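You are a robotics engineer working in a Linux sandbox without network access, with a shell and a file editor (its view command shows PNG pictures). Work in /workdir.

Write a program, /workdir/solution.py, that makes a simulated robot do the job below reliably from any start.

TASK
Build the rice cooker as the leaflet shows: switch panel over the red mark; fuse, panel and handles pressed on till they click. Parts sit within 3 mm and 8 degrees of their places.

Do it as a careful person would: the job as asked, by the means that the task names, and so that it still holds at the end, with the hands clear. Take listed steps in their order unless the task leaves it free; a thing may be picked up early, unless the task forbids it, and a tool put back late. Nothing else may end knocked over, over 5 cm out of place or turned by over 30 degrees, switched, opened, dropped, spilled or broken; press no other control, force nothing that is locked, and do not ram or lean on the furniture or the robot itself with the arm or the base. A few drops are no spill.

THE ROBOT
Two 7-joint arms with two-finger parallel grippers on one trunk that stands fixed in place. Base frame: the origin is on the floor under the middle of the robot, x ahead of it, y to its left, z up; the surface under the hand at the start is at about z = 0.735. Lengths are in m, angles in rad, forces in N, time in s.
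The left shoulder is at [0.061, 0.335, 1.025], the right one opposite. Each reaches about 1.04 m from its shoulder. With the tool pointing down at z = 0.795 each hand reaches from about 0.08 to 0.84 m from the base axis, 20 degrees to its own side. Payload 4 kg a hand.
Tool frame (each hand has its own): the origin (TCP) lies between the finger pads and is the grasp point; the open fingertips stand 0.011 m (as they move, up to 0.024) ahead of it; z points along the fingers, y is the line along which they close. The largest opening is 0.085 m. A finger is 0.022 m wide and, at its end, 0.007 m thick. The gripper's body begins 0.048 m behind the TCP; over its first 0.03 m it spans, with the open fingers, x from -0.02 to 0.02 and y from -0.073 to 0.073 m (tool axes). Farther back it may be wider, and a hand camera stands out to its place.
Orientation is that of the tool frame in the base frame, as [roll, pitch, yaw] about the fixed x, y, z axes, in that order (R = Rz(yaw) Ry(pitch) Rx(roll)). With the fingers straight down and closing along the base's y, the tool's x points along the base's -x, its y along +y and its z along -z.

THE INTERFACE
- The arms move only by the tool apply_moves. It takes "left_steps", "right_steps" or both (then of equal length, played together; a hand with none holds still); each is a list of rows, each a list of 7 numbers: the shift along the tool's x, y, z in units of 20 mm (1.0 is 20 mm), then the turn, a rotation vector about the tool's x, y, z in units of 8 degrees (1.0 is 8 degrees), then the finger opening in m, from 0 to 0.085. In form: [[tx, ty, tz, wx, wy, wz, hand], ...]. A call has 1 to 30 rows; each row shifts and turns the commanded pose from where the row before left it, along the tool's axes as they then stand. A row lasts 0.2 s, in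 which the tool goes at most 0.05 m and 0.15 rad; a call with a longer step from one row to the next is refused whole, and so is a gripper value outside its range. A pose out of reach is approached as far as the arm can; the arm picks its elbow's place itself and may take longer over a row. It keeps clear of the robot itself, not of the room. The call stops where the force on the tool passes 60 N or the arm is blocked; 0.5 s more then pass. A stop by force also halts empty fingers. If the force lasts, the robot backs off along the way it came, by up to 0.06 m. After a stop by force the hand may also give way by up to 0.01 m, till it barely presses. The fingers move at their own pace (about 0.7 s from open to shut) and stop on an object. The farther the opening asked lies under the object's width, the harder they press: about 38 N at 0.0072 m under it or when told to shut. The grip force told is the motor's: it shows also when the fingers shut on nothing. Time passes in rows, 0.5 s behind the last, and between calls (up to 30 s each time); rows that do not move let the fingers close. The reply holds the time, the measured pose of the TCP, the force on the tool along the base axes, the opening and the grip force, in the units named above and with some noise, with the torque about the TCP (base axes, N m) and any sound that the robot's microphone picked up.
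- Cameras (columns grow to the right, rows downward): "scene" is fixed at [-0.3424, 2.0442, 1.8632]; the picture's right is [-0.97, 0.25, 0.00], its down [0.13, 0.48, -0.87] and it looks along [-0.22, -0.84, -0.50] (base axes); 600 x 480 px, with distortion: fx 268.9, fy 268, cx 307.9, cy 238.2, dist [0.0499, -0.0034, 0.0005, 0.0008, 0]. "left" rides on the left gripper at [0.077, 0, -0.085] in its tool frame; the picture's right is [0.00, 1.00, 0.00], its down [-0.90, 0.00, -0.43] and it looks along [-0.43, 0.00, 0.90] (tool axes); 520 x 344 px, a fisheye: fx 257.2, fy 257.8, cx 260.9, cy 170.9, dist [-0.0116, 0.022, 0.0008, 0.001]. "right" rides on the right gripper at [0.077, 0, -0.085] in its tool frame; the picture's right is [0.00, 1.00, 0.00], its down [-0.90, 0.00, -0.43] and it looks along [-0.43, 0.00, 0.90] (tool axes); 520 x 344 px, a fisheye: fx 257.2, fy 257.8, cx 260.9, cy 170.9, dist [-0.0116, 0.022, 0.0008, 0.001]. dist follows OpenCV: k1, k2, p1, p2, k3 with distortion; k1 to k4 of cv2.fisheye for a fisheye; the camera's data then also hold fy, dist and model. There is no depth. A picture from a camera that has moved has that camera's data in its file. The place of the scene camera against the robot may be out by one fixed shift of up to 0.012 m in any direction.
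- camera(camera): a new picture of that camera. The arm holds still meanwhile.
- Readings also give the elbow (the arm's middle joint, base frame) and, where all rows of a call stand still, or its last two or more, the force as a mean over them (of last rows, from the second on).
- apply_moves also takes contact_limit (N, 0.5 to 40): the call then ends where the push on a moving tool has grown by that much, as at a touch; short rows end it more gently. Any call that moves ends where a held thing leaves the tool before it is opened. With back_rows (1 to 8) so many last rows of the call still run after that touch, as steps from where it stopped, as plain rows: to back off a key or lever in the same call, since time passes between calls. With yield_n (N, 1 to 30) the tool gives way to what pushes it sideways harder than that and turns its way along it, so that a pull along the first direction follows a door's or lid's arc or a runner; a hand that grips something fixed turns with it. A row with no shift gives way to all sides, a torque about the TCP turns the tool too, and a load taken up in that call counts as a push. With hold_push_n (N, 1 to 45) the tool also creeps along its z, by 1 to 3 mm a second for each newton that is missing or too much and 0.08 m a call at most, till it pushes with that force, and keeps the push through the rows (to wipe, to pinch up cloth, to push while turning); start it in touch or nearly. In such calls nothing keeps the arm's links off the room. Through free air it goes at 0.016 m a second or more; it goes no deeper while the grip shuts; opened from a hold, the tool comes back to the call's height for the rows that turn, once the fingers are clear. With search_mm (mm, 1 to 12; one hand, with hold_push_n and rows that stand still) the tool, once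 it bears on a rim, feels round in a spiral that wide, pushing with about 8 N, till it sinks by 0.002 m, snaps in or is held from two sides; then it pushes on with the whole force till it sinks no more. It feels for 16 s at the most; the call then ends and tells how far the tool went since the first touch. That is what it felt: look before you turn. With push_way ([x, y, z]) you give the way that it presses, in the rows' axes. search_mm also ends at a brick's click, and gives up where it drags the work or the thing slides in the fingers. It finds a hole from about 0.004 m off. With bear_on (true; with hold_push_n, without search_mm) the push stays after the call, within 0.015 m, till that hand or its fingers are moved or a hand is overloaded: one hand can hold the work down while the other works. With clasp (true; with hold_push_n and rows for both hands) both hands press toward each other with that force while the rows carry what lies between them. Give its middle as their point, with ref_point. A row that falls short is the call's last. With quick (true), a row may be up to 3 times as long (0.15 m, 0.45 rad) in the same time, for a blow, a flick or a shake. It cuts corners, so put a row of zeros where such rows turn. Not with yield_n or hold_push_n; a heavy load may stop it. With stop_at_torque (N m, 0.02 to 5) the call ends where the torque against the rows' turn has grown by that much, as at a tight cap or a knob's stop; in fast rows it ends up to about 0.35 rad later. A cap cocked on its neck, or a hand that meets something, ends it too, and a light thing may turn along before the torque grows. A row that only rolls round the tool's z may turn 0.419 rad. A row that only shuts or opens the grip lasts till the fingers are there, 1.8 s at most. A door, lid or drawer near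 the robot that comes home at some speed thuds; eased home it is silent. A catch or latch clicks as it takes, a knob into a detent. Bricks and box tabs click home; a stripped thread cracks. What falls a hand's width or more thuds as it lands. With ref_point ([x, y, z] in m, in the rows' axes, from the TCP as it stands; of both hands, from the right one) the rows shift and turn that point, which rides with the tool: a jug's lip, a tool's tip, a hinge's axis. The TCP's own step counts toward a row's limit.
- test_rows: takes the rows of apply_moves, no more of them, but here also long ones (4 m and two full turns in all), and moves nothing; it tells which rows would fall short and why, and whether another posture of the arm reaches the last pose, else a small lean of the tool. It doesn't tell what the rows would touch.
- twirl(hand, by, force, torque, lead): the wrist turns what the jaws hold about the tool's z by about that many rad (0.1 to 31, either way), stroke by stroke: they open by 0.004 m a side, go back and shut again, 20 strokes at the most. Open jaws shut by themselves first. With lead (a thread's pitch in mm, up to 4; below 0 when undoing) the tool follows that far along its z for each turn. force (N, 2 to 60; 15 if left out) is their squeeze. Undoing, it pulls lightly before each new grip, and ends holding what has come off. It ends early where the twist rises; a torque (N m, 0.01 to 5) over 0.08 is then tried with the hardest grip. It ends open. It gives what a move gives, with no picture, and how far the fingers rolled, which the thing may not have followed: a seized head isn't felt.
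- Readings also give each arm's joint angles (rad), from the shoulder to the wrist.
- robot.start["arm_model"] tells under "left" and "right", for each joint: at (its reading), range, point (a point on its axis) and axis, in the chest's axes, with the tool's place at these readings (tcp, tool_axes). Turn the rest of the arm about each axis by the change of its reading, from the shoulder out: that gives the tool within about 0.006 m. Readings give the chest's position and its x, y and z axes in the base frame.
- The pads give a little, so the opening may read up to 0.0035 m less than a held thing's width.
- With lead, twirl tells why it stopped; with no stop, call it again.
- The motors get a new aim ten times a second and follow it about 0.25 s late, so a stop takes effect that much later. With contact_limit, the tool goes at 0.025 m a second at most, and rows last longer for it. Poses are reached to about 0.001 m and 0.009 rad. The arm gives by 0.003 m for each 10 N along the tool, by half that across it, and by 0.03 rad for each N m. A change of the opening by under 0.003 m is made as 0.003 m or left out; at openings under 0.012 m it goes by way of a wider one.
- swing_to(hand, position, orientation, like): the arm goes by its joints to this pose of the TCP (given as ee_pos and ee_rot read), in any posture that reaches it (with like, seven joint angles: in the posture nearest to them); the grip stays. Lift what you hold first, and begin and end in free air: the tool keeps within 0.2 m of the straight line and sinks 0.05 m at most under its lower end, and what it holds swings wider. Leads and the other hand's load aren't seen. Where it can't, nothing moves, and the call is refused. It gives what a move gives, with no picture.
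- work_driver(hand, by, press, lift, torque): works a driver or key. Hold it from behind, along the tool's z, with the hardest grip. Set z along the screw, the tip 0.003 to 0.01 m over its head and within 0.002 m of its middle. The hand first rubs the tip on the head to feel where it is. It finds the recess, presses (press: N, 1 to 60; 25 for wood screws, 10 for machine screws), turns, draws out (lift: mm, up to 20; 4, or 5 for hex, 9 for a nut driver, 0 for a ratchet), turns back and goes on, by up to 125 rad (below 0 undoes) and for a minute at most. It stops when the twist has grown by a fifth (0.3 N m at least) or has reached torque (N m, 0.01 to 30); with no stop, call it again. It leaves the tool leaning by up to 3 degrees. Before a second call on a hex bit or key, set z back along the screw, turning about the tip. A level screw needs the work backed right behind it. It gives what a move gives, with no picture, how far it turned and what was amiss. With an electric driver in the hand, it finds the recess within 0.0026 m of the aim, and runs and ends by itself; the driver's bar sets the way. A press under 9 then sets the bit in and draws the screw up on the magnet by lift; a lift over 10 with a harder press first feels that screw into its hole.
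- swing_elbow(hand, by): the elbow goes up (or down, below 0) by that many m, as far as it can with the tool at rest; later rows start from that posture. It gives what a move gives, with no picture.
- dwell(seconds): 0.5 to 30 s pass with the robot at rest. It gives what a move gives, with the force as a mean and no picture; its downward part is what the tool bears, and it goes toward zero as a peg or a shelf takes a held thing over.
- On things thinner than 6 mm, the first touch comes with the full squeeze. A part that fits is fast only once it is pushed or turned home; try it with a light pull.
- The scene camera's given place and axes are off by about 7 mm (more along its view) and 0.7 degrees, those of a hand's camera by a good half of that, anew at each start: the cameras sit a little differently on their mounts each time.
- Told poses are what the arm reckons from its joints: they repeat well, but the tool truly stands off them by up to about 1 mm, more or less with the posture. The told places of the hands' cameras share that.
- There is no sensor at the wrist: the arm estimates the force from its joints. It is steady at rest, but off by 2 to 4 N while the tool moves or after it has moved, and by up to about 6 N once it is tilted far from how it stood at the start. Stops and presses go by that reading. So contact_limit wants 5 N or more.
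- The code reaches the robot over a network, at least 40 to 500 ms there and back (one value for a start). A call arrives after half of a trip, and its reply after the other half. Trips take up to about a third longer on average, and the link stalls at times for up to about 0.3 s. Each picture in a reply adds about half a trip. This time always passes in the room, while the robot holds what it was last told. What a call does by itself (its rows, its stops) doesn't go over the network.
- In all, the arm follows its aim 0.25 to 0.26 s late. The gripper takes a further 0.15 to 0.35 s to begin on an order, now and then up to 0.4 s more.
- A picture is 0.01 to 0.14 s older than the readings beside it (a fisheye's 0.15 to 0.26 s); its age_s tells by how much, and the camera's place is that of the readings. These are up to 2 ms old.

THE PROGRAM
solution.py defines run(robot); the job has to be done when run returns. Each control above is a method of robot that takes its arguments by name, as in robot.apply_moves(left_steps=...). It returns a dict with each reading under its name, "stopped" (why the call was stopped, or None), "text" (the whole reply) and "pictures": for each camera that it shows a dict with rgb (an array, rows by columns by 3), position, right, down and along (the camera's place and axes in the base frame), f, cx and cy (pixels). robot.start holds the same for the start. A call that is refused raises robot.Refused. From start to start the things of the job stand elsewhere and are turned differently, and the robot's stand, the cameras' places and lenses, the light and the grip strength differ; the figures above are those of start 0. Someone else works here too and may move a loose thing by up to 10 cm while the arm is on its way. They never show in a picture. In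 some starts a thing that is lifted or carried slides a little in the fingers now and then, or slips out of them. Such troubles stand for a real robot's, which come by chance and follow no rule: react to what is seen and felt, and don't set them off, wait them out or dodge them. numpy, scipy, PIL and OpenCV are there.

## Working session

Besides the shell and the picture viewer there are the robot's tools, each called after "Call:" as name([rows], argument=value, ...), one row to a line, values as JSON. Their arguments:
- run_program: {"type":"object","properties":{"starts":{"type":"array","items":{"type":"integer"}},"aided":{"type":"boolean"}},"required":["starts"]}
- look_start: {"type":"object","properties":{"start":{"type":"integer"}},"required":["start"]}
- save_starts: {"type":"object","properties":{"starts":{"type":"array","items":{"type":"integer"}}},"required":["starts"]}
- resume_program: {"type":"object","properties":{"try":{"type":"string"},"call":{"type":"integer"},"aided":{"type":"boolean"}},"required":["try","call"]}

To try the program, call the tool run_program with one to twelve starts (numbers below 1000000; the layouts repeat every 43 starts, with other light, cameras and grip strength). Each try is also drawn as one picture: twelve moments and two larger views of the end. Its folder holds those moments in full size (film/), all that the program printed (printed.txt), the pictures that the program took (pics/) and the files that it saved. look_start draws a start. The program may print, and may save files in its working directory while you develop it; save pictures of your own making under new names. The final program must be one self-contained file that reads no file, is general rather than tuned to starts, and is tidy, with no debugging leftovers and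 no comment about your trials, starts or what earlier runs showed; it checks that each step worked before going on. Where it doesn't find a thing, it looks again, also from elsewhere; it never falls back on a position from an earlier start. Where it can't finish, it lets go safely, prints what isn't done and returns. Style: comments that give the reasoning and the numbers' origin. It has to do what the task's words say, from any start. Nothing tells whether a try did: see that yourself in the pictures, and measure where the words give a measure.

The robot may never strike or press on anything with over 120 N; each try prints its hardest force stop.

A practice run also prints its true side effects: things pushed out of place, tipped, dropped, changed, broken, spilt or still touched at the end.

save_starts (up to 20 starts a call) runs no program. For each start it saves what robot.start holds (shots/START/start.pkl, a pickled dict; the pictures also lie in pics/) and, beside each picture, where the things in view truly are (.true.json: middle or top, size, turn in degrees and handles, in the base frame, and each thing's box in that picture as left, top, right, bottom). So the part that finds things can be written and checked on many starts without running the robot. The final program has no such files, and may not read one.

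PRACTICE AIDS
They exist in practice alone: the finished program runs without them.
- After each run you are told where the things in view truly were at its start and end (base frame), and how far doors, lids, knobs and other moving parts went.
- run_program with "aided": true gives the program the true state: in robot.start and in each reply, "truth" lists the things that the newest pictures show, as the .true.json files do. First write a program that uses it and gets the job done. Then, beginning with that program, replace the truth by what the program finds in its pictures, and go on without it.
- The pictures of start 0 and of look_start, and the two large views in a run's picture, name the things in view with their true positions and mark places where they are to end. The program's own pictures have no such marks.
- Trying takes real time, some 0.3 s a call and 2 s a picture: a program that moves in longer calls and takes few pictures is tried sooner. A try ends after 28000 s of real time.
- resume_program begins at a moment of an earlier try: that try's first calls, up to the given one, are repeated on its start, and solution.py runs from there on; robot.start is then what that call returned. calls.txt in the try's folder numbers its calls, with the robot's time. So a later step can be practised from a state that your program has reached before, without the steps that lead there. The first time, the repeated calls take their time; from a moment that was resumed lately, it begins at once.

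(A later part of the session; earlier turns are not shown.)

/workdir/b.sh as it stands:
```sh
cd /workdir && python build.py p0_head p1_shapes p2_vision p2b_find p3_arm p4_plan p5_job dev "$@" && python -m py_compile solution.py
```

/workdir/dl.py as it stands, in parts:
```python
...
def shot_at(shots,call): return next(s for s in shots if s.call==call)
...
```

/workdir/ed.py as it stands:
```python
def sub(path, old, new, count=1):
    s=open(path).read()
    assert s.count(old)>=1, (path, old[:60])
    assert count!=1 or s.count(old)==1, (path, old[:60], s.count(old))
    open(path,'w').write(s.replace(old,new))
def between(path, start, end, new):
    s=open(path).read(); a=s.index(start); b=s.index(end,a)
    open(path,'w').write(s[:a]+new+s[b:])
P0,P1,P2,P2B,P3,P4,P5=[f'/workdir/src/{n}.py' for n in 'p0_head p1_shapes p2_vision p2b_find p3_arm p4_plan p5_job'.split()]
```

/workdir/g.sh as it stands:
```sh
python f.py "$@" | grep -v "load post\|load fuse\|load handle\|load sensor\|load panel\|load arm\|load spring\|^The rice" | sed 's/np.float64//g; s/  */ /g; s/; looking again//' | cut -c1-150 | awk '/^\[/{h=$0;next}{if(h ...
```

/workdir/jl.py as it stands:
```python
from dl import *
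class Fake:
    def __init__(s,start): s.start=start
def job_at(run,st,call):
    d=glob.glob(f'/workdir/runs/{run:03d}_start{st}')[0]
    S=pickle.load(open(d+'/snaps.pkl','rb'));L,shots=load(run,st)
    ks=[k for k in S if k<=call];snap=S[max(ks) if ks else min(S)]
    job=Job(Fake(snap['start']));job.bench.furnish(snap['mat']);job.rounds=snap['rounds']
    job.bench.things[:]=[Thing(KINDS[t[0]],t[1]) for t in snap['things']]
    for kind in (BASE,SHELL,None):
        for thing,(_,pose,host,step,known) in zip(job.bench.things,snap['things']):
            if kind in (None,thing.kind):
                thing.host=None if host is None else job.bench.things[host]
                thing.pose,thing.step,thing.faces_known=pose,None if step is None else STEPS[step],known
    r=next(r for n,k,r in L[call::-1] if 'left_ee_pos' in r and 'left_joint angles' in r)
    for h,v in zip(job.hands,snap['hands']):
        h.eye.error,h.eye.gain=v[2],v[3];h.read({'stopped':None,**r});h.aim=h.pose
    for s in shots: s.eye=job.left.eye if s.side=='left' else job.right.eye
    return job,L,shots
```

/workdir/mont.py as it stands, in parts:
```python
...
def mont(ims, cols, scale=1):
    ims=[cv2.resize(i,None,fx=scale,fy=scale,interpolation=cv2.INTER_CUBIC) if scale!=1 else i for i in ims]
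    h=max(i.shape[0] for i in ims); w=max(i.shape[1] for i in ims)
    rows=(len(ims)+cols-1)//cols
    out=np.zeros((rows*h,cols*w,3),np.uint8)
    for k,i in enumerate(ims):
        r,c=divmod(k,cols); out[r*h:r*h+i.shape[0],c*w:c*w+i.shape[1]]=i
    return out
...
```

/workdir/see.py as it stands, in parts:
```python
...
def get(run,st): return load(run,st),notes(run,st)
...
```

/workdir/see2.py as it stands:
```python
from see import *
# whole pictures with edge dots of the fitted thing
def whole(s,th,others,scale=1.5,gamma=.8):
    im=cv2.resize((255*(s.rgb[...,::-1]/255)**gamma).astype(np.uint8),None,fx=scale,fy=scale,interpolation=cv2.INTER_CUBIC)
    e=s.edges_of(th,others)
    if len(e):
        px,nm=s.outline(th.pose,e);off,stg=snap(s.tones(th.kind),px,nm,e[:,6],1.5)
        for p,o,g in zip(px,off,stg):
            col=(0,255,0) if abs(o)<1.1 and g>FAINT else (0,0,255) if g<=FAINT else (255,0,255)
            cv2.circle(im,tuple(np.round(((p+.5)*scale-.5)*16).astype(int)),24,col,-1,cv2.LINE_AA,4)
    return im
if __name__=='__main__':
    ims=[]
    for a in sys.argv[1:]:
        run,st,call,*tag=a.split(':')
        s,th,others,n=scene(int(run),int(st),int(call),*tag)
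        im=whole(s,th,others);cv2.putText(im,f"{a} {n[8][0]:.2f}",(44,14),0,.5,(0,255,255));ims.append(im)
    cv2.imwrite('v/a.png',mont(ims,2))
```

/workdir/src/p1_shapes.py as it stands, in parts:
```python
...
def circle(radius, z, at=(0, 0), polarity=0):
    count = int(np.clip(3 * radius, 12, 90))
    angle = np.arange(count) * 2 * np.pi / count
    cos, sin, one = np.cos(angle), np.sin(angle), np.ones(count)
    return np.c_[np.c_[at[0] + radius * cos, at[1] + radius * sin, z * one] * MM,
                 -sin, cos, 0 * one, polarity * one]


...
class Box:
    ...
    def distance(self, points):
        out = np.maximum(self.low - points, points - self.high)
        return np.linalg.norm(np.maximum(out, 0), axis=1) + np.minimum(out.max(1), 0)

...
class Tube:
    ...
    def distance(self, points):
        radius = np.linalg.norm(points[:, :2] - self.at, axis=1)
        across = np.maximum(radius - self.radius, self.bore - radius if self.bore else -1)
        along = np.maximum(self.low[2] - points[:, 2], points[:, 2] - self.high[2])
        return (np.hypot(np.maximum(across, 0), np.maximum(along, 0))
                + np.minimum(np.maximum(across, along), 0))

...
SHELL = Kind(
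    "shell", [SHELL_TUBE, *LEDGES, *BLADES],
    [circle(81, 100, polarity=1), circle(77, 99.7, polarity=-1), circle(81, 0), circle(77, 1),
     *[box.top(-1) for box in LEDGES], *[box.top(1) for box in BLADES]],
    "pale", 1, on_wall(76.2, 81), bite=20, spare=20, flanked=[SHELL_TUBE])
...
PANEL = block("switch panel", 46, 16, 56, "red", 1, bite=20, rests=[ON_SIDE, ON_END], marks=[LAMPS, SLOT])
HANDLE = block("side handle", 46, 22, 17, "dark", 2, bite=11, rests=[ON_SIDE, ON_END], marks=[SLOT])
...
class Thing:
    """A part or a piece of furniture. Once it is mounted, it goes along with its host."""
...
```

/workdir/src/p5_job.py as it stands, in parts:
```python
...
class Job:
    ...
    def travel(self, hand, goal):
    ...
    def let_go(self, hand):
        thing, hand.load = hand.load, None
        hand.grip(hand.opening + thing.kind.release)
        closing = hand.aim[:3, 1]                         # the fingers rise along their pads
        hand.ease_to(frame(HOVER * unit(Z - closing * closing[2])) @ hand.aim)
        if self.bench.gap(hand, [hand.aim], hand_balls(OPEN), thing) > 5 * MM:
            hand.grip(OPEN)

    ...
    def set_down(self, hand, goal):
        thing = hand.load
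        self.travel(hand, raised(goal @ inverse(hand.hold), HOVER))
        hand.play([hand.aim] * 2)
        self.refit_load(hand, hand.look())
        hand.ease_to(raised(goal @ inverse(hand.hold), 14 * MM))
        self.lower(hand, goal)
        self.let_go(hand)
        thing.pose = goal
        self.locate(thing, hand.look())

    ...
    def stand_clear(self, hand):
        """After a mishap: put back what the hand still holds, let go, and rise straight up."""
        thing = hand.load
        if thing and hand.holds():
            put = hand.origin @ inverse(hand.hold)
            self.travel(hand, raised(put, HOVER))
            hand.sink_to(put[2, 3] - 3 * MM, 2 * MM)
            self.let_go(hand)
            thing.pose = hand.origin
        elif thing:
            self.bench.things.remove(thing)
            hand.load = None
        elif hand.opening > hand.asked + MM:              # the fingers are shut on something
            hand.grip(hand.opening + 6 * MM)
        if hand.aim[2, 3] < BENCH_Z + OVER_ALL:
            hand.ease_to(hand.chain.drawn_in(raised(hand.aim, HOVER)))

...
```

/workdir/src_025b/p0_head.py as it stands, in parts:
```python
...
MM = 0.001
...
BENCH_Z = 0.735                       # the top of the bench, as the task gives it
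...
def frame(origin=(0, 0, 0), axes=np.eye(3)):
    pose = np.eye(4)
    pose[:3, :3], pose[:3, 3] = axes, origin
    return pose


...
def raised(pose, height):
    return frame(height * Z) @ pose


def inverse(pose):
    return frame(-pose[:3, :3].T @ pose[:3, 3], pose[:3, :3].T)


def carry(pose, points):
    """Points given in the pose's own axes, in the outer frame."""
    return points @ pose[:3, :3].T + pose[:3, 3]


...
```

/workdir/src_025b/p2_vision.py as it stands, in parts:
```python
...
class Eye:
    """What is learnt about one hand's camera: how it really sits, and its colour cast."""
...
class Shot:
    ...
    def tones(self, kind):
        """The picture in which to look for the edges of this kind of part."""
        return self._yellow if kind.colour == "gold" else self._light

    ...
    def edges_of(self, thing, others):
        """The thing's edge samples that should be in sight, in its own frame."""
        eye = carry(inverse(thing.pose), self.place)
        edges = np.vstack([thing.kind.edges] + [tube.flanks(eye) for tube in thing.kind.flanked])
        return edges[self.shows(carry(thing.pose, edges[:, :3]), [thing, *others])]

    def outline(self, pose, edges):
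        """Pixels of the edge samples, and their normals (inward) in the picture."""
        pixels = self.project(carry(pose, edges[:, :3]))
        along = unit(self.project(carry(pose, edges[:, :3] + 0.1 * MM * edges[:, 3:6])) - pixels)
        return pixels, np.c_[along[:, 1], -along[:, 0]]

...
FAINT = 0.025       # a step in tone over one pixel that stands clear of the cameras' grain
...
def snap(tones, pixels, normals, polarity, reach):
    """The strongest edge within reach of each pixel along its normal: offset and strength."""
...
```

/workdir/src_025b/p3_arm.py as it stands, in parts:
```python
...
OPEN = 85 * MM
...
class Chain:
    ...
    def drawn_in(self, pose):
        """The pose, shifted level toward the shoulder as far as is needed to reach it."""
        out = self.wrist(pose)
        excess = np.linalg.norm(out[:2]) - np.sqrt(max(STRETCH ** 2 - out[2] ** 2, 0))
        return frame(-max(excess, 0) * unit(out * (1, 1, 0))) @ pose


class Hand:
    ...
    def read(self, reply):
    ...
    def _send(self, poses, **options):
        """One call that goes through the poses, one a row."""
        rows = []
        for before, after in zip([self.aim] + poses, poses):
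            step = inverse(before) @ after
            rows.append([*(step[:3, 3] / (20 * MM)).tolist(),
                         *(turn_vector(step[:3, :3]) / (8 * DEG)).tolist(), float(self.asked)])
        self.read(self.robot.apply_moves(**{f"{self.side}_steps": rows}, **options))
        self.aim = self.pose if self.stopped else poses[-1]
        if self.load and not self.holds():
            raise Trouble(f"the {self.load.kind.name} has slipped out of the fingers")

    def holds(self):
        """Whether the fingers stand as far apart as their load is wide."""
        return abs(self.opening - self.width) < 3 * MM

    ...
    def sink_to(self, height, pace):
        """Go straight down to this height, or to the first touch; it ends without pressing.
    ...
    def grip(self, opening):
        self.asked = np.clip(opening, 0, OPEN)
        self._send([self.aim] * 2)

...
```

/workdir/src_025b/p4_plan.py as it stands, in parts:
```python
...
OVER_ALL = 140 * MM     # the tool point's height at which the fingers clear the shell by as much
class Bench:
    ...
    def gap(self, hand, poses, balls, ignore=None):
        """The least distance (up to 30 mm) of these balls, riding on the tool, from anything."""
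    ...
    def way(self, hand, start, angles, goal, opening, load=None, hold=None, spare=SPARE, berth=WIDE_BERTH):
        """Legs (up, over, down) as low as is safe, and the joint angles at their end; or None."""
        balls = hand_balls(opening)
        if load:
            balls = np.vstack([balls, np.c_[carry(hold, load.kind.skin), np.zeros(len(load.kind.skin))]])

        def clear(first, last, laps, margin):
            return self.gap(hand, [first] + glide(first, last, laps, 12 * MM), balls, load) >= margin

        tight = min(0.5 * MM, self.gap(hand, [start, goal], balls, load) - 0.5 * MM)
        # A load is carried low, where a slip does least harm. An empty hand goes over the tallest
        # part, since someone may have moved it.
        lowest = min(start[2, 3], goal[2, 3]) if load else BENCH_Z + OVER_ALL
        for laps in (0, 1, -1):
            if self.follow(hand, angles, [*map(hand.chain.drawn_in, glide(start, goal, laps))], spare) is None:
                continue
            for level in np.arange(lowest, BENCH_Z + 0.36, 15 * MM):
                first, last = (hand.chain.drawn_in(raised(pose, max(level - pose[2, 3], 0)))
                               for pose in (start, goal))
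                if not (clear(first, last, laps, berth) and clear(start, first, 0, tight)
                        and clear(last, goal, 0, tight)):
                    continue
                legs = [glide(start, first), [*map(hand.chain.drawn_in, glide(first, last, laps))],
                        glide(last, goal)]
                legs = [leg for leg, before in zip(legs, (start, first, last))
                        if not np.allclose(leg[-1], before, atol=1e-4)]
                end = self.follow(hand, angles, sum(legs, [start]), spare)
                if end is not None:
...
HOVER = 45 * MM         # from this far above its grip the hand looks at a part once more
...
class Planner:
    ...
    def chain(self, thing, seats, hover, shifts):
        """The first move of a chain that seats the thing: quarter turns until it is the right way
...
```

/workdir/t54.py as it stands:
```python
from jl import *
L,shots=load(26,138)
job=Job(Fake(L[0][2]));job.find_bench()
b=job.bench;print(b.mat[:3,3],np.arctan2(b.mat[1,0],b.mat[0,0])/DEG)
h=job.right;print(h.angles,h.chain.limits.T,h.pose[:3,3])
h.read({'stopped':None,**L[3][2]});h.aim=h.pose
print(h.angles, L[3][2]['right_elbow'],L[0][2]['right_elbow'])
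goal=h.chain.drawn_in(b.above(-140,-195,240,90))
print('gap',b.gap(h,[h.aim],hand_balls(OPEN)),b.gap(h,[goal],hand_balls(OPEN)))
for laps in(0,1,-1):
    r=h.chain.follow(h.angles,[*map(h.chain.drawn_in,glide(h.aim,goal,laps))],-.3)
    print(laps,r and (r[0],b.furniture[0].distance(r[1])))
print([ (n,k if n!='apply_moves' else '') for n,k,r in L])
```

```bash
cd /workdir && cat > e10.py <<'E'
from ed import *
sub(P4,'''        tight = min(0.5 * MM, self.gap(hand, [start, goal], balls, load) - 0.5 * MM)
''','''        def over(pose, level):
            """The pose at that level, drawn into reach and away from the wall."""
            pose = hand.chain.drawn_in(raised(pose, max(level - pose[2, 3], 0)))
            room = (self.furniture[0].distance(carry(pose, balls[:, :3])) - balls[:, 3]).min()
            return frame(max(4 * MM - room, 0) * self.mat[:3, 1]) @ pose

        tight = min(0.5 * MM, self.gap(hand, [start, goal], balls, load) - 0.5 * MM)
''')
sub(P4,'''                first, last = (hand.chain.drawn_in(raised(pose, max(level - pose[2, 3], 0)))
                               for pose in (start, goal))
''','''                first, last = over(start, level), over(goal, level)
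''')
sub(P3,'''        self.aim = self.pose if self.stopped else poses[-1]
        if self.load and not self.holds():
''','''        self.aim = self.pose if self.stopped else poses[-1]
        if self.load and not self.holds():                # a grip that has given way may take again
            self.opening = float(self.robot.dwell(seconds=2)[f"{self.side}_opening"])
        if self.load and not self.holds():
''')
between(P5,'''        thing = hand.load
        if thing and hand.holds():
''','''        if hand.aim[2, 3] < BENCH_Z + OVER_ALL:''','''        thing, shut_on_something = hand.load, hand.opening > hand.asked + 2.5 * MM
        if thing and shut_on_something:
            put, hand.width = hand.origin @ inverse(hand.hold), hand.opening
            self.travel(hand, raised(put, HOVER))
            hand.sink_to(put[2, 3] - 3 * MM, 2 * MM)
            self.let_go(hand)
            thing.pose = hand.origin
        elif thing:
            self.bench.things.remove(thing)
            hand.load = None
        elif shut_on_something:
            hand.grip(hand.opening + 6 * MM)
''')
E
python e10.py && sh b.sh && python - <<'E'
exec(open('t54.py').read().split("print('gap'")[0])
w=b.way(h,h.aim,h.angles,goal,OPEN);print([len(l) for l in w[0]],[np.round(l[-1][:3,3]/MM) for l in w[0]])
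E
grep -n "stopped in row" runs/0[12]*/dev.txt | grep "left the tool" | grep -o "open.*" | tr '\n' ' '; sh g.sh 26 2>&1 | grep -v "^ lower\|^ slide\|^ trial\|^ search\|^ found\|^\[" | cut -c1-130
```

```text
[ 0.615 -0.105  0.735] 0.0
[ 0.435  0.476  0.958  1.569 -0.4    1.304 -2.564] [[-3.0543 -2.1991 -3.0543  0.0349 -3.0543  0.     -3.0543]
 [ 3.0543  2.1991  3.0543  2.5307  3.0543  2.042   3.0543]] [ 0.5003 -0.4139  1.0021]
[ 0.195  0.393  0.56   1.56  -0.216  1.248 -2.742] [0.223, -0.3041, 1.412] [0.2431, -0.2539, 1.3959]
[1, 12] [array([ 500., -408., 1002.]), array([ 475., -300.,  975.])]
open': (0.0, 0.0852)} open': (0.0848, 0.0)} open': (0.0851, 0.0147)} open': (0.0416, 0.0847)} open': (0.0851, 0.0)} open': (0.0851, 0.0385)} open': (0.0853, 0.0087)} open': (0.0148, 0.0847)} open': (0.0848, 0.0436)} open': (0.0848, 0.0349)} open': (0.0853, 0.0444)} open': (0.0853, 0.0476)} open': (0.0349, 0.0853)} open': (0.0852, 0.0036)} open': (0.0848, 0.0416)} open': (0.0848, 0.0448)} open': (0.0851, 0.0045)} open': (0.0848, 0.0373)} ===== 026_start129
 [29] loose post 0.02/44 d[-14.7 19.9 0. ] r[0. 0. 0.] | t-e [-26.8 62.2 0. ] tilt 0
the ceramic post is not where it was
 faces False z agree 1.0 y agree -1.0
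 faces False z agree 1.0 y agree -1.0
 centre shell [1.2 0.6] [1. 1.6] [1.1 1.1]
 centre shell [1.1 0.4] [0.9 1.5] [1. 0.9]
 [552] host shell 0.79/306 d[1.3 2.6 0. ] r[ 0. 0. -0.1] | t-e [-0. -0.9 0. ] tilt 0
 centre shell [-0.2 -1.1] [-0.5 0. ] [-0.3 -0.5]
 [591] host shell 0.70/151 d[0.8 4. 0. ] r[ 0. 0. -0.1] | t-e [-0.4 -4. 0. ] tilt 0
 [596] host shell 0.90/169 d[-0.3 -4.4 0. ] r[0. 0. 0.] | t-e [-0.1 0.4 0. ] tilt 0
 centre inner pot [1.1 3.4] [ 0.7 -1. ] [0.9 1.2]
 centre inner pot [ 0.3 -0.6] [ 0. -2.4] [ 0.1 -1.5]
 [635] host shell 0.68/152 d[0.3 3.7 0. ] r[ 0. 0. -0.1] | t-e [-0.4 -3.3 0. ] tilt 0
 [640] host shell 0.93/170 d[-0.5 -3.5 0. ] r[0. 0. 0.1] | t-e [0.1 0.2 0. ] tilt 0
 centre inner pot [0.3 3.1] [ 0. -0.6] [0.2 1.2]
 [657] host shell 0.50/124 d[0.7 3.6 0. ] r[ 0. 0. -0.2] | t-e [-0.6 -3.4 0. ] tilt 0
 [662] host shell 0.92/168 d[-0.4 -3.7 0. ] r[0. 0. 0.2] | t-e [-0.2 0.4 0. ] tilt 0
 centre inner pot [0.5 3. ] [-0. -0.6] [0.2 1.2]
 [679] host shell 0.56/144 d[ 0.2 3.7 -0. ] r[ 0. 0. -0.] | t-e [-0.5 -3.3 0. ] tilt 0
 [684] host shell 0.92/167 d[-0.6 -3.7 0. ] r[0. 0. 0.] | t-e [0.1 0.4 0. ] tilt 0
 centre inner pot [0.3 3.3] [-0.1 -0.7] [0.1 1.3]
 centre lid [-0.1 1. ] [-0. -0.8] [-0. 0.1]
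===== 026_start130
 [29] loose post 0.00/45 d[-13.1 19.5 0. ] r[0. 0. 0.] | t-e [ 7. -73. 0.] tilt 0
the ceramic post is not where it was
 faces False z agree 1.0 y agree -1.0
the right hand has no clear way
 [407] host shell 0.96/127 d[ 2.9 -0.7 0. ] r[0. 0. 0.3] | t-e [-1.3 -0.1 0. ] tilt 0
 [532] host shell 0.47/90 d[-0.1 0.5 0. ] r[0. 0. 0.1] | t-e [-0. -0.2 0. ] tilt 0
 centre shell [1.1 0.3] [0.8 0.6] [0.9 0.5]
 centre shell [-0.4 -0.4] [-0.5 0. ] [-0.4 -0.2]
 centre inner pot [0.4 1.8] [0.3 0.9] [0.4 1.4]
 centre inner pot [0.2 0.6] [ 0.2 -0.1] [0.2 0.2]
 [659] host shell 1.00/9 d[-0.1 0.4 0. ] r[0. 0. 0.] | t-e [1.2 0.8 0. ] tilt 0
 centre lid [0.3 0.6] [0.3 0. ] [0.3 0.3]
===== 026_start131
 faces False z agree 1.0 y agree -1.0
 faces False z agree 1.0 y agree -1.0
 centre shell [ 1. -0.2] [0.6 0.5] [0.8 0.1]
 centre shell [ 0.4 -0.5] [0.1 0.2] [ 0.2 -0.1]
 [543] seat pot 0.89/215 d[-2.6 0. 0. ] r[0. 0. 0.] | t-e [ 0. -1.1 -0.7] tilt 0
 [554] host shell 0.96/134 d[ 0.3 -2.5 0. ] r[ 0. 0. -0.2] | t-e [0. 1.3 0. ] tilt 0
 centre inner pot [1.9 2.7] [2.2 0.5] [2. 1.6]
 centre inner pot [ 0.2 -0.9] [ 0.1 -1.8] [ 0.1 -1.4]
 [593] host shell 0.66/145 d[0.3 3.7 0. ] r[ 0. 0. -0.] | t-e [-0.4 -2.3 0. ] tilt 0
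 [598] host shell 0.93/148 d[-0.3 -3.7 0. ] r[0. 0. 0.1] | t-e [-0.1 1.4 0. ] tilt 0
 centre inner pot [0.2 2.5] [ 0. -0.9] [0.1 0.8]
 [615] host shell 0.60/144 d[-0.1 4.1 0. ] r[ 0. 0. -0.] | t-e [-0. -2.6 0. ] tilt 0
 [620] host shell 0.94/140 d[ 0.2 -4.1 0. ] r[0. 0. 0.] | t-e [-0.2 1.5 0. ] tilt 0
 centre inner pot [0. 2.6] [-0. -1.1] [-0. 0.8]
 centre inner pot [ 0. -0.7] [ 0.1 -1.8] [ 0. -1.3]
 centre lid [0.1 1. ] [ 0. -0.] [0.1 0.5]
===== 026_start133
 [154] loose fuse 0.00/60 d[6.6 6.7 0. ] r[ 0. 0. -0.1] | t-e [ -36.6 -103.7 0. ] tilt 0
the thermal fuse is not where it was
 still thermal fuse [ 0.01 329. ]
 faces False z agree 1.0 y agree 1.0
 centre shell [ 1.9 -0.4] [1.8 0.3] [ 1.9 -0. ]
 centre shell [ 0.2 -0.4] [-0.1 0.3] [ 0. -0.]
 [600] seat pot 0.95/216 d[-0.9 1.7 0. ] r[0. 0. 0.] | t-e [-0.7 -1.2 -0.7] tilt 0
 [605] host shell 0.73/149 d[-0. 3.2 0. ] r[ 0. 0. -0.1] | t-e [-0.1 -3.7 0. ] tilt 0
 [610] host shell 0.92/163 d[-0. -3.9 0. ] r[ 0. 0. -0.2] | t-e [-0.1 0.2 0. ] tilt 0
 centre inner pot [0.8 2.9] [ 0.6 -1.3] [0.7 0.8]
 centre inner pot [ 0.2 -0.8] [ 0. -2.3] [ 0.1 -1.5]
 centre inner pot [ 0.3 -0.8] [ 0. -2.2] [ 0.1 -1.5]
 [671] host shell 0.68/155 d[0.1 4.1 0. ] r[0. 0. 0.] | t-e [-0.6 -3.7 0. ] tilt 0
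 [676] host shell 0.91/163 d[-0.3 -3.9 0. ] r[ 0. 0. -0.1] | t-e [-0.4 0.2 0. ] tilt 0
 centre inner pot [0.3 3. ] [-0.1 -1.2] [0.1 0.9]
 [693] host shell 0.64/143 d[0.3 3.9 0. ] r[ 0. 0. -0.] | t-e [-0.7 -3.8 0. ] tilt 0
 [698] host shell 0.94/167 d[-0.4 -3.8 0. ] r[0. 0. 0.] | t-e [-0.3 0.1 0. ] tilt 0
 centre inner pot [0.5 3.2] [-0.1 -1.1] [0.2 1.1]
 centre lid [0. 1.] [-0. -0.4] [0. 0.3]
===== 026_start134
 centre shell [ 0.6 -0.7] [0. 0.7] [ 0.3 -0. ]
 [500] load pot 0.82/192 d[ 0.5 -2.6 3.4] r[2.4 0.2 0. ] | t-e [ 0.1 1.1 -0.4] tilt 3
 centre inner pot [0.4 2.4] [0.4 0.4] [0.4 1.4]
 centre inner pot [0.1 0.3] [ 0.1 -1.1] [ 0.1 -0.4]
 [572] seat lid 0.96/145 d[-1.7 0.8 0. ] r[0. 0. 0.] | t-e [0.7 0.3 0. ] tilt 0
 [578] host shell 0.64/168 d[0.3 3.1 0. ] r[ 0. 0. -0.1] | t-e [ 0.2 -3.2 0. ] tilt 0
 [583] host shell 0.82/152 d[-0.9 -2.7 0. ] r[ 0. 0. -0.] | t-e [ 1.1 -0.5 0. ] tilt 0
 centre lid [1.6 2.2] [ 1.1 -1.3] [1.3 0.5]
 [599] host shell 0.60/146 d[3.2 3.1 0. ] r[ 0. 0. -1.1] | t-e [-2.1 -3.7 0. ] tilt 0
 [599] host lid 0.91/145 d[2.8 0.7 0. ] r[ 0. 0. -0.] | t-e [-0.1 -0.3 0. ] tilt 0
 [604] host shell 0.84/155 d[-2.6 -3. 0. ] r[0. 0. 1.1] | t-e [ 0.5 -0.6 0. ] tilt 0
 centre lid [1.5 2.1] [-0.8 -1.5] [0.4 0.3]
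===== 026_start135
the right hand has no clear way
 centre shell [0.4 0.6] [-0. 1.6] [0.2 1.1]
 centre shell [ 0. -0.4] [-0.3 0.7] [-0.1 0.2]
 [577] load pot 0.84/192 d[ 1.1 -7.8 5. ] r[6.4 0.7 0.1] | t-e [0.8 0.7 0.3] tilt 7
 [590] seat pot 0.88/222 d[-2.8 0.7 0. ] r[0. 0. 0.] | t-e [ 0.3 -1.2 -0.7] tilt 0
 [600] host shell 0.92/172 d[ 0.1 -2.7 0. ] r[ 0. 0. -0.5] | t-e [1.2 0.9 0. ] tilt 0
 centre inner pot [1.7 3.5] [2.3 0. ] [2. 1.8]
 [617] host shell 0.66/152 d[0.6 4.5 0. ] r[0. 0. 0.1] | t-e [ 0.7 -3.6 0. ] tilt 0
 [622] host shell 0.85/166 d[-0.6 -4.7 0. ] r[ 0. 0. -0.1] | t-e [1.3 1.1 0. ] tilt 0
 centre inner pot [1.2 4.1] [ 1.3 -1.3] [1.2 1.4]
 centre inner pot [-0.1 -1. ] [-0.1 -2.7] [-0.1 -1.9]
 [661] host shell 0.71/161 d[0.7 2.7 0. ] r[ 0. 0. -0.] | t-e [ 0.4 -1.8 0. ] tilt 0
 [661] host pot 0.90/270 d[ 0.2 -2.5 0. ] r[0. 0. 0.] | t-e [-0. 0.5 -0.7] tilt 0
 [666] host shell 0.95/166 d[-0.7 -2.6 0. ] r[0. 0. 0.] | t-e [1.1 0.7 0. ] tilt 0
 centre inner pot [0.1 3.1] [-0. -0.2] [0. 1.4]
 [683] host shell 0.60/135 d[0.6 3.6 0. ] r[ 0. 0. -0.1] | t-e [ 0.4 -2.9 0. ] tilt 0
 [688] host shell 0.94/166 d[-0.4 -3.8 0. ] r[0. 0. 0.1] | t-e [0.9 0.9 0. ] tilt 0
 centre inner pot [0.2 4.1] [-0. -0.4] [0.1 1.9]
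 [693] host shell 0.65/153 d[0.6 2.8 0. ] r[ 0. 0. -0.2] | t-e [ 0.2 -2. 0. ] tilt 0
 [698] host shell 0.90/166 d[-0.9 -2.9 0. ] r[0. 0. 0.1] | t-e [1.1 0.9 0. ] tilt 0
 centre inner pot [0.3 3.3] [-0.1 -0.3] [0.1 1.5]
 [715] host shell 0.56/128 d[0.7 3.5 0. ] r[0. 0. 0.] | t-e [ 0.4 -2.6 0. ] tilt 0
 [720] host shell 0.96/164 d[-0.6 -3.6 0. ] r[0. 0. 0.] | t-e [1. 1. 0.] tilt 0
 centre inner pot [-0.1 3.2] [-0.1 -1.3] [-0.1 0.9]
 centre inner pot [ 0.3 -0.6] [ 0.1 -2.4] [ 0.2 -1.5]
 [759] host shell 0.71/159 d[0.7 3.6 0. ] r[ 0. 0. -0.] | t-e [ 0.3 -2.6 0. ] tilt 0
 [764] host shell 0.87/163 d[-1. -3.7 0. ] r[ 0. 0. -0.] | t-e [1.2 1.1 0. ] tilt 0
 centre inner pot [0.1 3.2] [-0.2 -1.1] [-0. 1.1]
 [781] host shell 0.63/134 d[0.7 4.2 0. ] r[0. 0. 0.1] | t-e [ 0.5 -3.1 0. ] tilt 0
 [786] host shell 0.89/166 d[-0.6 -4.1 0. ] r[ 0. 0. -0.] | t-e [1.1 1. 0. ] tilt 0
 centre inner pot [-0.1 3.7] [-0.2 -1.2] [-0.1 1.3]
 centre lid [0.9 1.7] [0.6 0.3] [0.8 1. ]
 centre lid [-0.3 0.1] [-0.2 -1. ] [-0.3 -0.4]
===== 026_start136
 [214] loose plate 0.16/147 d[-9.2 15.7 0. ] r[ 0. 0. -10.5] | t-e [-72.7 -13. 0.5] tilt 0
the heating plate is not where it was
 still heating plate [ 0.18 724. ]
 centre shell [ 1.8 -0.6] [1.6 0.8] [1.7 0.1]
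 [513] host shell 0.72/314 d[2.7 1.4 0. ] r[0. 0. 0.1] | t-e [ 0.4 -0.7 0. ] tilt 0
 centre shell [-0.5 -1. ] [-1. 0.6] [-0.7 -0.2]
 centre shell [ 0.3 -0.7] [-0.1 0.9] [0.1 0.1]
 [557] load pot 0.75/191 d[-0.4 -2.1 2.6] r[ 1.8 -0. -0. ] | t-e [-0.1 1. 0.1] tilt 2
 centre inner pot [0.4 2.3] [ 0.3 -0.2] [0.4 1. ]
 [588] host pot 0.52/189 d[ 0.6 -0.8 0. ] r[ 0. 0. -0.] | t-e [-0.4 -0. -0.7] tilt 0
 centre inner pot [0.1 0.9] [ 0. -1.3] [ 0. -0.2]
 centre lid [-1.1 3. ] [-1. 1.1] [-1.1 2. ]
 [655] host lid 0.87/145 d[-1.1 3.4 0. ] r[ 0. 0. -0.] | t-e [0. 0.4 0. ] tilt 0
 centre lid [ 0.8 -1.1] [ 0.2 -2.9] [ 0.5 -2. ]
 centre lid [0. 1.1] [-0.1 -0.6] [-0. 0.2]
===== 026_start137
 faces False z agree 1.0 y agree 1.0
 [391] load pot 0.82/189 d[-0.2 3.3 2.6] r[-3. -0. 0.] | t-e [-0.3 -0.4 0.1] tilt 3
 centre shell [-0.7 -1. ] [-0.8 0.1] [-0.7 -0.4]
 centre shell [ 0.5 -0.6] [0.3 0.5] [ 0.4 -0. ]
 [524] load pot 0.96/189 d[ 0.2 -3. 2.4] r[2.5 0.1 0. ] | t-e [-0.4 0.5 0.4] tilt 3
 [547] host shell 0.90/152 d[-0.8 -2.5 0. ] r[0. 0. 0.3] | t-e [0.3 0.6 0. ] tilt 0
 centre inner pot [-0.1 2.8] [-0.4 -0.1] [-0.3 1.4]
 [564] host shell 0.66/138 d[-0.5 5.5 0. ] r[0. 0. 0.1] | t-e [ 0.8 -4.9 0. ] tilt 0
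 [569] host shell 0.84/153 d[ 0.5 -5.6 0. ] r[ 0. 0. -0.2] | t-e [0.3 0.6 0. ] tilt 0
 centre inner pot [-0.9 4.6] [-0. -1.5] [-0.5 1.6]
 centre inner pot [ 0.7 -1.4] [ 0.4 -2.9] [ 0.5 -2.2]
 [608] host shell 0.68/162 d[0.3 3.8 0. ] r[ 0. 0. -0.2] | t-e [ 0.2 -3.3 0. ] tilt 0
 [613] host shell 0.92/153 d[-0.4 -4. 0. ] r[0. 0. 0.3] | t-e [0.5 0.7 0. ] tilt 0
 centre inner pot [0. 2.8] [-0.1 -1.6] [-0. 0.6]
 centre lid [-0.3 1.3] [-0.5 -0.2] [-0.4 0.5]
===== 026_start138
the right hand has no clear way
the right hand has no clear way
the right hand has no clear way
the right hand has no clear way
the right hand has no clear way
the right hand has no clear way
the right hand has no clear way
Not mounted: ceramic post, ceramic post, ceramic post, thermal fuse, switch arm, sensor spring, heating plate, pot sensor, shell, 
===== 026_start139
 [53] loose post 0.00/46 d[18.7 -8.1 0. ] r[0. 0. 0.] | t-e [-57.8 83.6 0. ] tilt 0
the ceramic post is not where it was
 [196] apply_moves stopped in row 6 (right hand): the held thing left the tool; the commanded pose is now the measured one {'open'
the thermal fuse has slipped out of the fingers
 [225] loose fuse 1.00/72 d[-0.5 0.4 0. ] r[0. 0. 5.] | t-e [ 1.4 -0.9 0. ] tilt 0
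 faces False z agree 1.0 y agree -1.0
the shell has slipped out of the fingers
the shell is not in sight
the shell is not in sight
the shell is not in sight
the shell is not in sight
the shell is not in sight
the shell is not in sight
Not mounted: shell, side handle, side handle, switch panel, inner pot, lid
===== 026_start140
 [204] loose arm 0.90/20 d[-1. -1.7 0. ] r[0. 0. 1.] | t-e [0.9 0.5 0. ] tilt 0
 faces False z agree 1.0 y agree 1.0
 centre shell [ 1. -0.6] [ 0.9 -0.2] [ 0.9 -0.4]
 centre shell [-0.2 -0. ] [-0.4 0.4] [-0.3 0.2]
 [647] host shell 0.71/162 d[1.1 3.2 0. ] r[ 0. 0. -0.3] | t-e [-0.9 -3.3 0. ] tilt 0
 [652] host shell 0.95/174 d[-0.8 -3.4 0. ] r[0. 0. 0.1] | t-e [-0.1 0.1 0. ] tilt 0
 centre inner pot [0.3 3.2] [-0.2 -0.3] [0. 1.4]
 centre inner pot [-0.3 -0.9] [-0.4 -2.3] [-0.3 -1.6]
 centre inner pot [-0.4 -0.5] [-0.4 -2. ] [-0.4 -1.3]
 centre inner pot [-0.1 -0.2] [-0.2 -1.8] [-0.1 -1. ]
 [735] host shell 0.66/169 d[0.4 2.6 0. ] r[ 0. 0. -0.] | t-e [-0.7 -2.7 0. ] tilt 0
 [740] host shell 0.94/176 d[-0.7 -3.1 0. ] r[ 0. 0. -0.] | t-e [-0. 0.3 0. ] tilt 0
 centre inner pot [0. 2.5] [-0.2 -0.6] [-0.1 0.9]
 centre lid [0.9 1.1] [ 0.6 -0.5] [0.8 0.3]
 centre lid [-1. 0.] [-0.7 -1.1] [-0.9 -0.5]
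 centre lid [0.3 0.9] [ 0.1 -0.6] [0.2 0.1]
===== 026_start89
 [27] loose post 0.00/63 d[ 0.6 -9.9 0. ] r[0. 0. 0.] | t-e [ 18.6 -40.4 0. ] tilt 0
the ceramic post is not where it was
 [178] loose fuse 0.77/60 d[ 0.6 -0.3 0. ] r[-0. -0. -4.4] | t-e [-0.4 -0.5 0. ] tilt 90
 [274] seat spring 0.71/49 d[ 0.4 -1.8 0. ] r[0. 0. 0.] | t-e [-0.4 0.8 0. ] tilt 0
 [398] apply_moves stopped in row 2 (right hand): the held thing left the tool; the commanded pose is now the measured one {'heard
the side handle has slipped out of the fingers
 faces True z agree -1.0 y agree -0.3
 [612] host plate 0.96/165 d[-1.2 3.4 0. ] r[ 0. 0. -0.] | t-e [ 0.6 0.1 -0.2] tilt 0
 centre shell [ 0.3 -0.8] [0.3 0.1] [ 0.3 -0.3]
 [637] load pot 0.74/193 d[ 0. -3.4 2.9] r[2.8 0. 0. ] | t-e [-0.6 1. 0.1] tilt 3
 centre inner pot [0.4 2.4] [0.1 1.8] [0.2 2.1]
 centre inner pot [-0.1 0.7] [-0.3 -0.4] [-0.2 0.1]
 centre lid [0.3 0.8] [ 0.1 -0.6] [0.2 0.1]
```

```bash
cd /workdir && for s in 130 135; do grep -B7 -A6 "no clear way" runs/026_start$s/dev.txt | cut -c1-170; done; python see2.py 26:129:657 26:129:662 26:135:715 26:137:564; grep "\[657\]\|\[662\]" runs/026_start129/dev.txt
```

```text
  [336] host base 0.83/286 d[ 0.9 -0.   0. ] r[ 0.  0. -0.] | t-e [-0.9 -1.7  0. ] tilt 0
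  lower -0.3 False
  [343] host base 0.80/349 d[ 0.1 -0.   0. ] r[ 0.   0.  -0.1] | t-e [-1.  -1.6  0. ] tilt 0
  [343] seat shell 0.87/268 d[0.8 0.4 0. ] r[ 0.   0.  -0.7] | t-e [-0.9  0.5  0. ] tilt 0
[343] t=528 side handle SEAT right w46 [ 464. -222.  743.] h-93 l14 -> [ 691. -160.  821.] h-179 l14
  check  (2)
  [349] host shell 0.91/116 d[-0.9  0.6  0. ] r[ 0.   0.  -0.5] | t-e [0.8 0.2 0. ] tilt 0
the right hand has no clear way; looking again
  [369] still shell 0.81/1223 d[1.2 0.1 0. ] r[0.  0.  0.1] | t-e [-0.4  0.1  0. ] tilt 0
   still inner pot [  0.81 846.  ]
   still lid [  0.92 653.  ]
   still switch panel [  0.86 423.  ]
   still side handle [  0.89 492.  ]
   still side handle [  0.84 307.  ]
  [423] load panel 0.95/74 d[ 0.3 -0.  -0.1] r[0.2 1.  0.1] | t-e [-0.5 -0.1  0.1] tilt 90
  lower 1.4 True
  [429] loose panel 0.97/94 d[-0.3  0.6  0. ] r[-0.  -0.  -0.1] | t-e [-0.7  0.4  0. ] tilt 90
[429] t=727 switch panel down right w46 [360.  -9. 743.] h136 l45 -> [360. -10. 735.] h120 l45
  check  (1)
  [436] loose panel 0.96/94 d[-0.1  0.3  0. ] r[ 0.  -0.  -0.6] | t-e [-0.5  0.1  0. ] tilt 90
  [441] load panel 0.83/94 d[-0.2  0.   1.1] r[-0.5  1.3 -0.1] | t-e [ 0.9 -0.3 -1.1] tilt 90
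the right hand has no clear way; looking again
  [468] still shell 0.78/1733 d[ 0.6 -0.1  0. ] r[ 0.   0.  -0.5] | t-e [ 0.1 -0.4  0. ] tilt 0
   still inner pot [  0.71 660.  ]
   still lid [  0.83 603.  ]
   still switch panel [  0.86 512.  ]
[468] t=784 switch panel down right w46 [360.  -9. 743.] h136 l50 -> [360. -10. 735.] h150 l40
  check  (1)
  [657] host shell 0.50/124 d[0.7 3.6 0. ] r[ 0.   0.  -0.2] | t-e [-0.6 -3.4  0. ] tilt 0
  [657] host pot 0.92/270 d[0.1 0.2 0. ] r[ 0.  0. -0.] | t-e [ 0.4 -0.2 -0.7] tilt 0
  [662] host shell 0.92/168 d[-0.4 -3.7  0. ] r[0.  0.  0.2] | t-e [-0.2  0.4  0. ] tilt 0
  [662] host pot 0.84/270 d[ 0.1 -0.1  0. ] r[0. 0. 0.] | t-e [ 0.3 -0.1 -0.7] tilt 0
```

View /workdir/v/a.png

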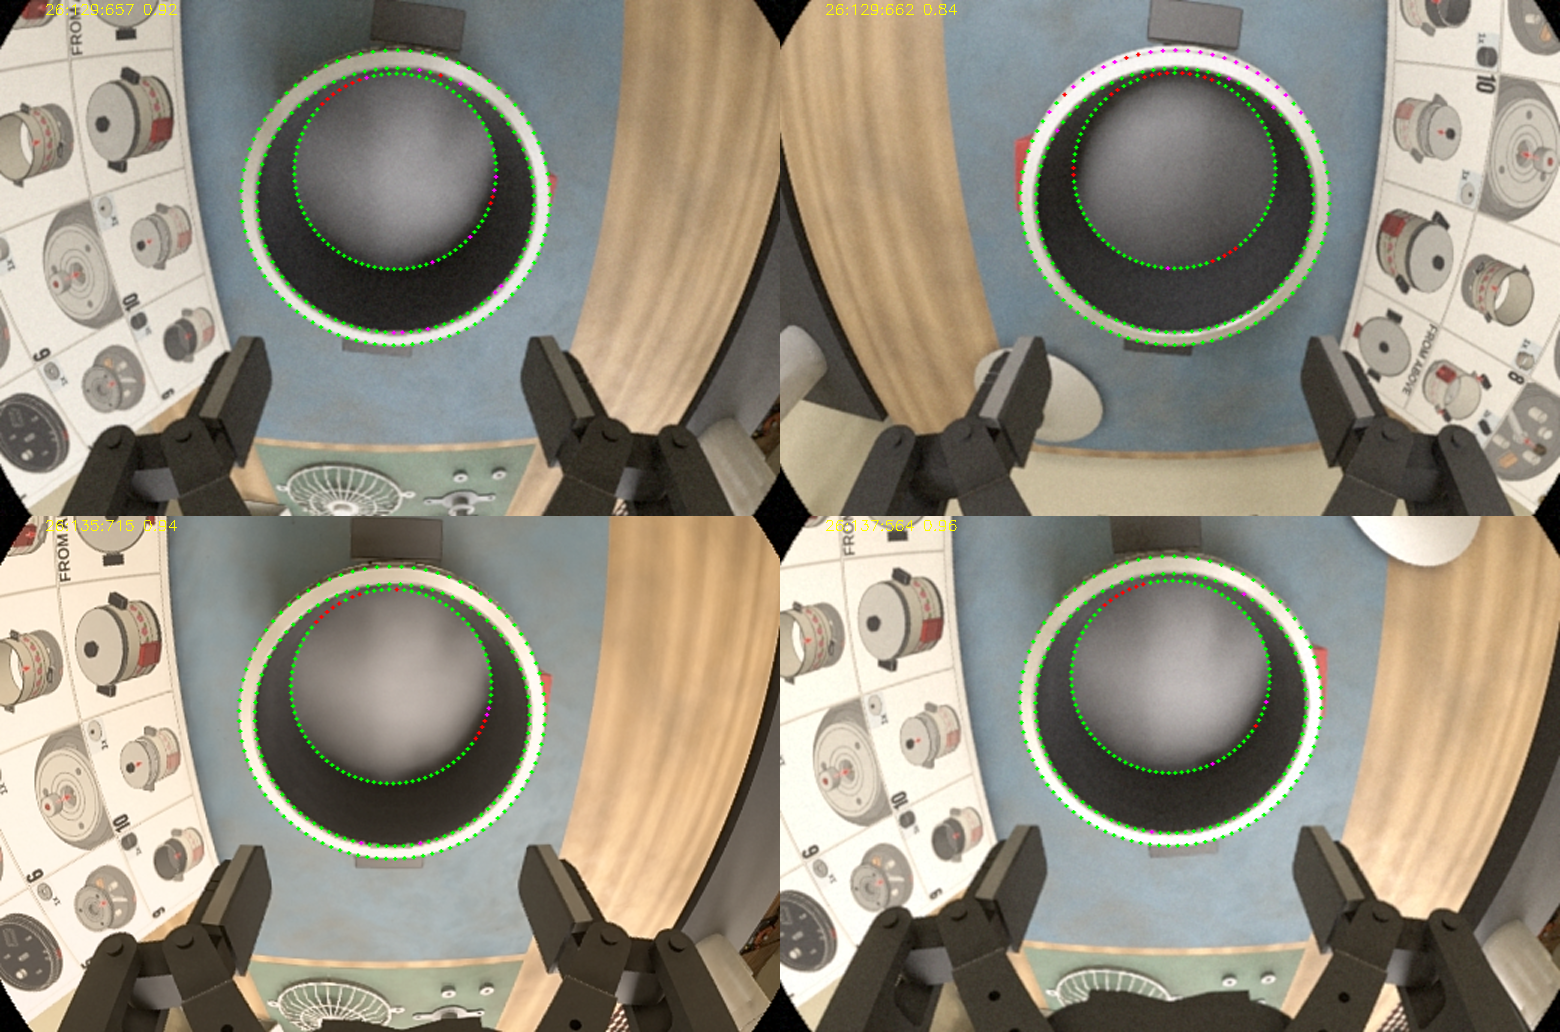

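```bash
cd /workdir && cat > t55.py <<'E'
from see2 import *
ims=[]
for a in sys.argv[1:]:
    run,st,call=map(int,a.split(':'))
    (L,shots),N=get(run,st)
    n=[n for n in N if n[0]==call and n[2]=='shell'][-1]
    s=shot_at(shots,call);s.eye=Eye();s.eye.error=n[5];s.eye.gain=n[7]
    th=Thing(SHELL,n[3]);O=[Thing(KINDS[a],p) for a,p in n[6]]
    sc=3
    im=cv2.resize((255*(s.rgb[...,::-1]/255)**.7).astype(np.uint8),None,fx=sc,fy=sc,interpolation=cv2.INTER_CUBIC)
    for t in [th]+[o for o in O if o.kind in(HANDLE,PANEL)]:
        e=s.edges_of(t,[o for o in O+[th] if o is not t])
        if len(e):
            px,nm=s.outline(t.pose,e);off,stg=snap(s.tones(t.kind),px,nm,e[:,6],1.5)
            for p,o,g in zip(px,off,stg):
                col=(0,255,0) if abs(o)<1.1 and g>FAINT else (0,0,255) if g<=FAINT else (255,0,255)
                cv2.circle(im,tuple(np.round(((p+.5)*sc-.5)*16).astype(int)),30,col,-1,cv2.LINE_AA,4)
    ims.append(im[:780,400:1160])
cv2.imwrite('v/a.png',mont(ims,2))
E
python t55.py 26:129:657 26:129:662 26:137:564 26:137:569
```

```text
(no output)
```

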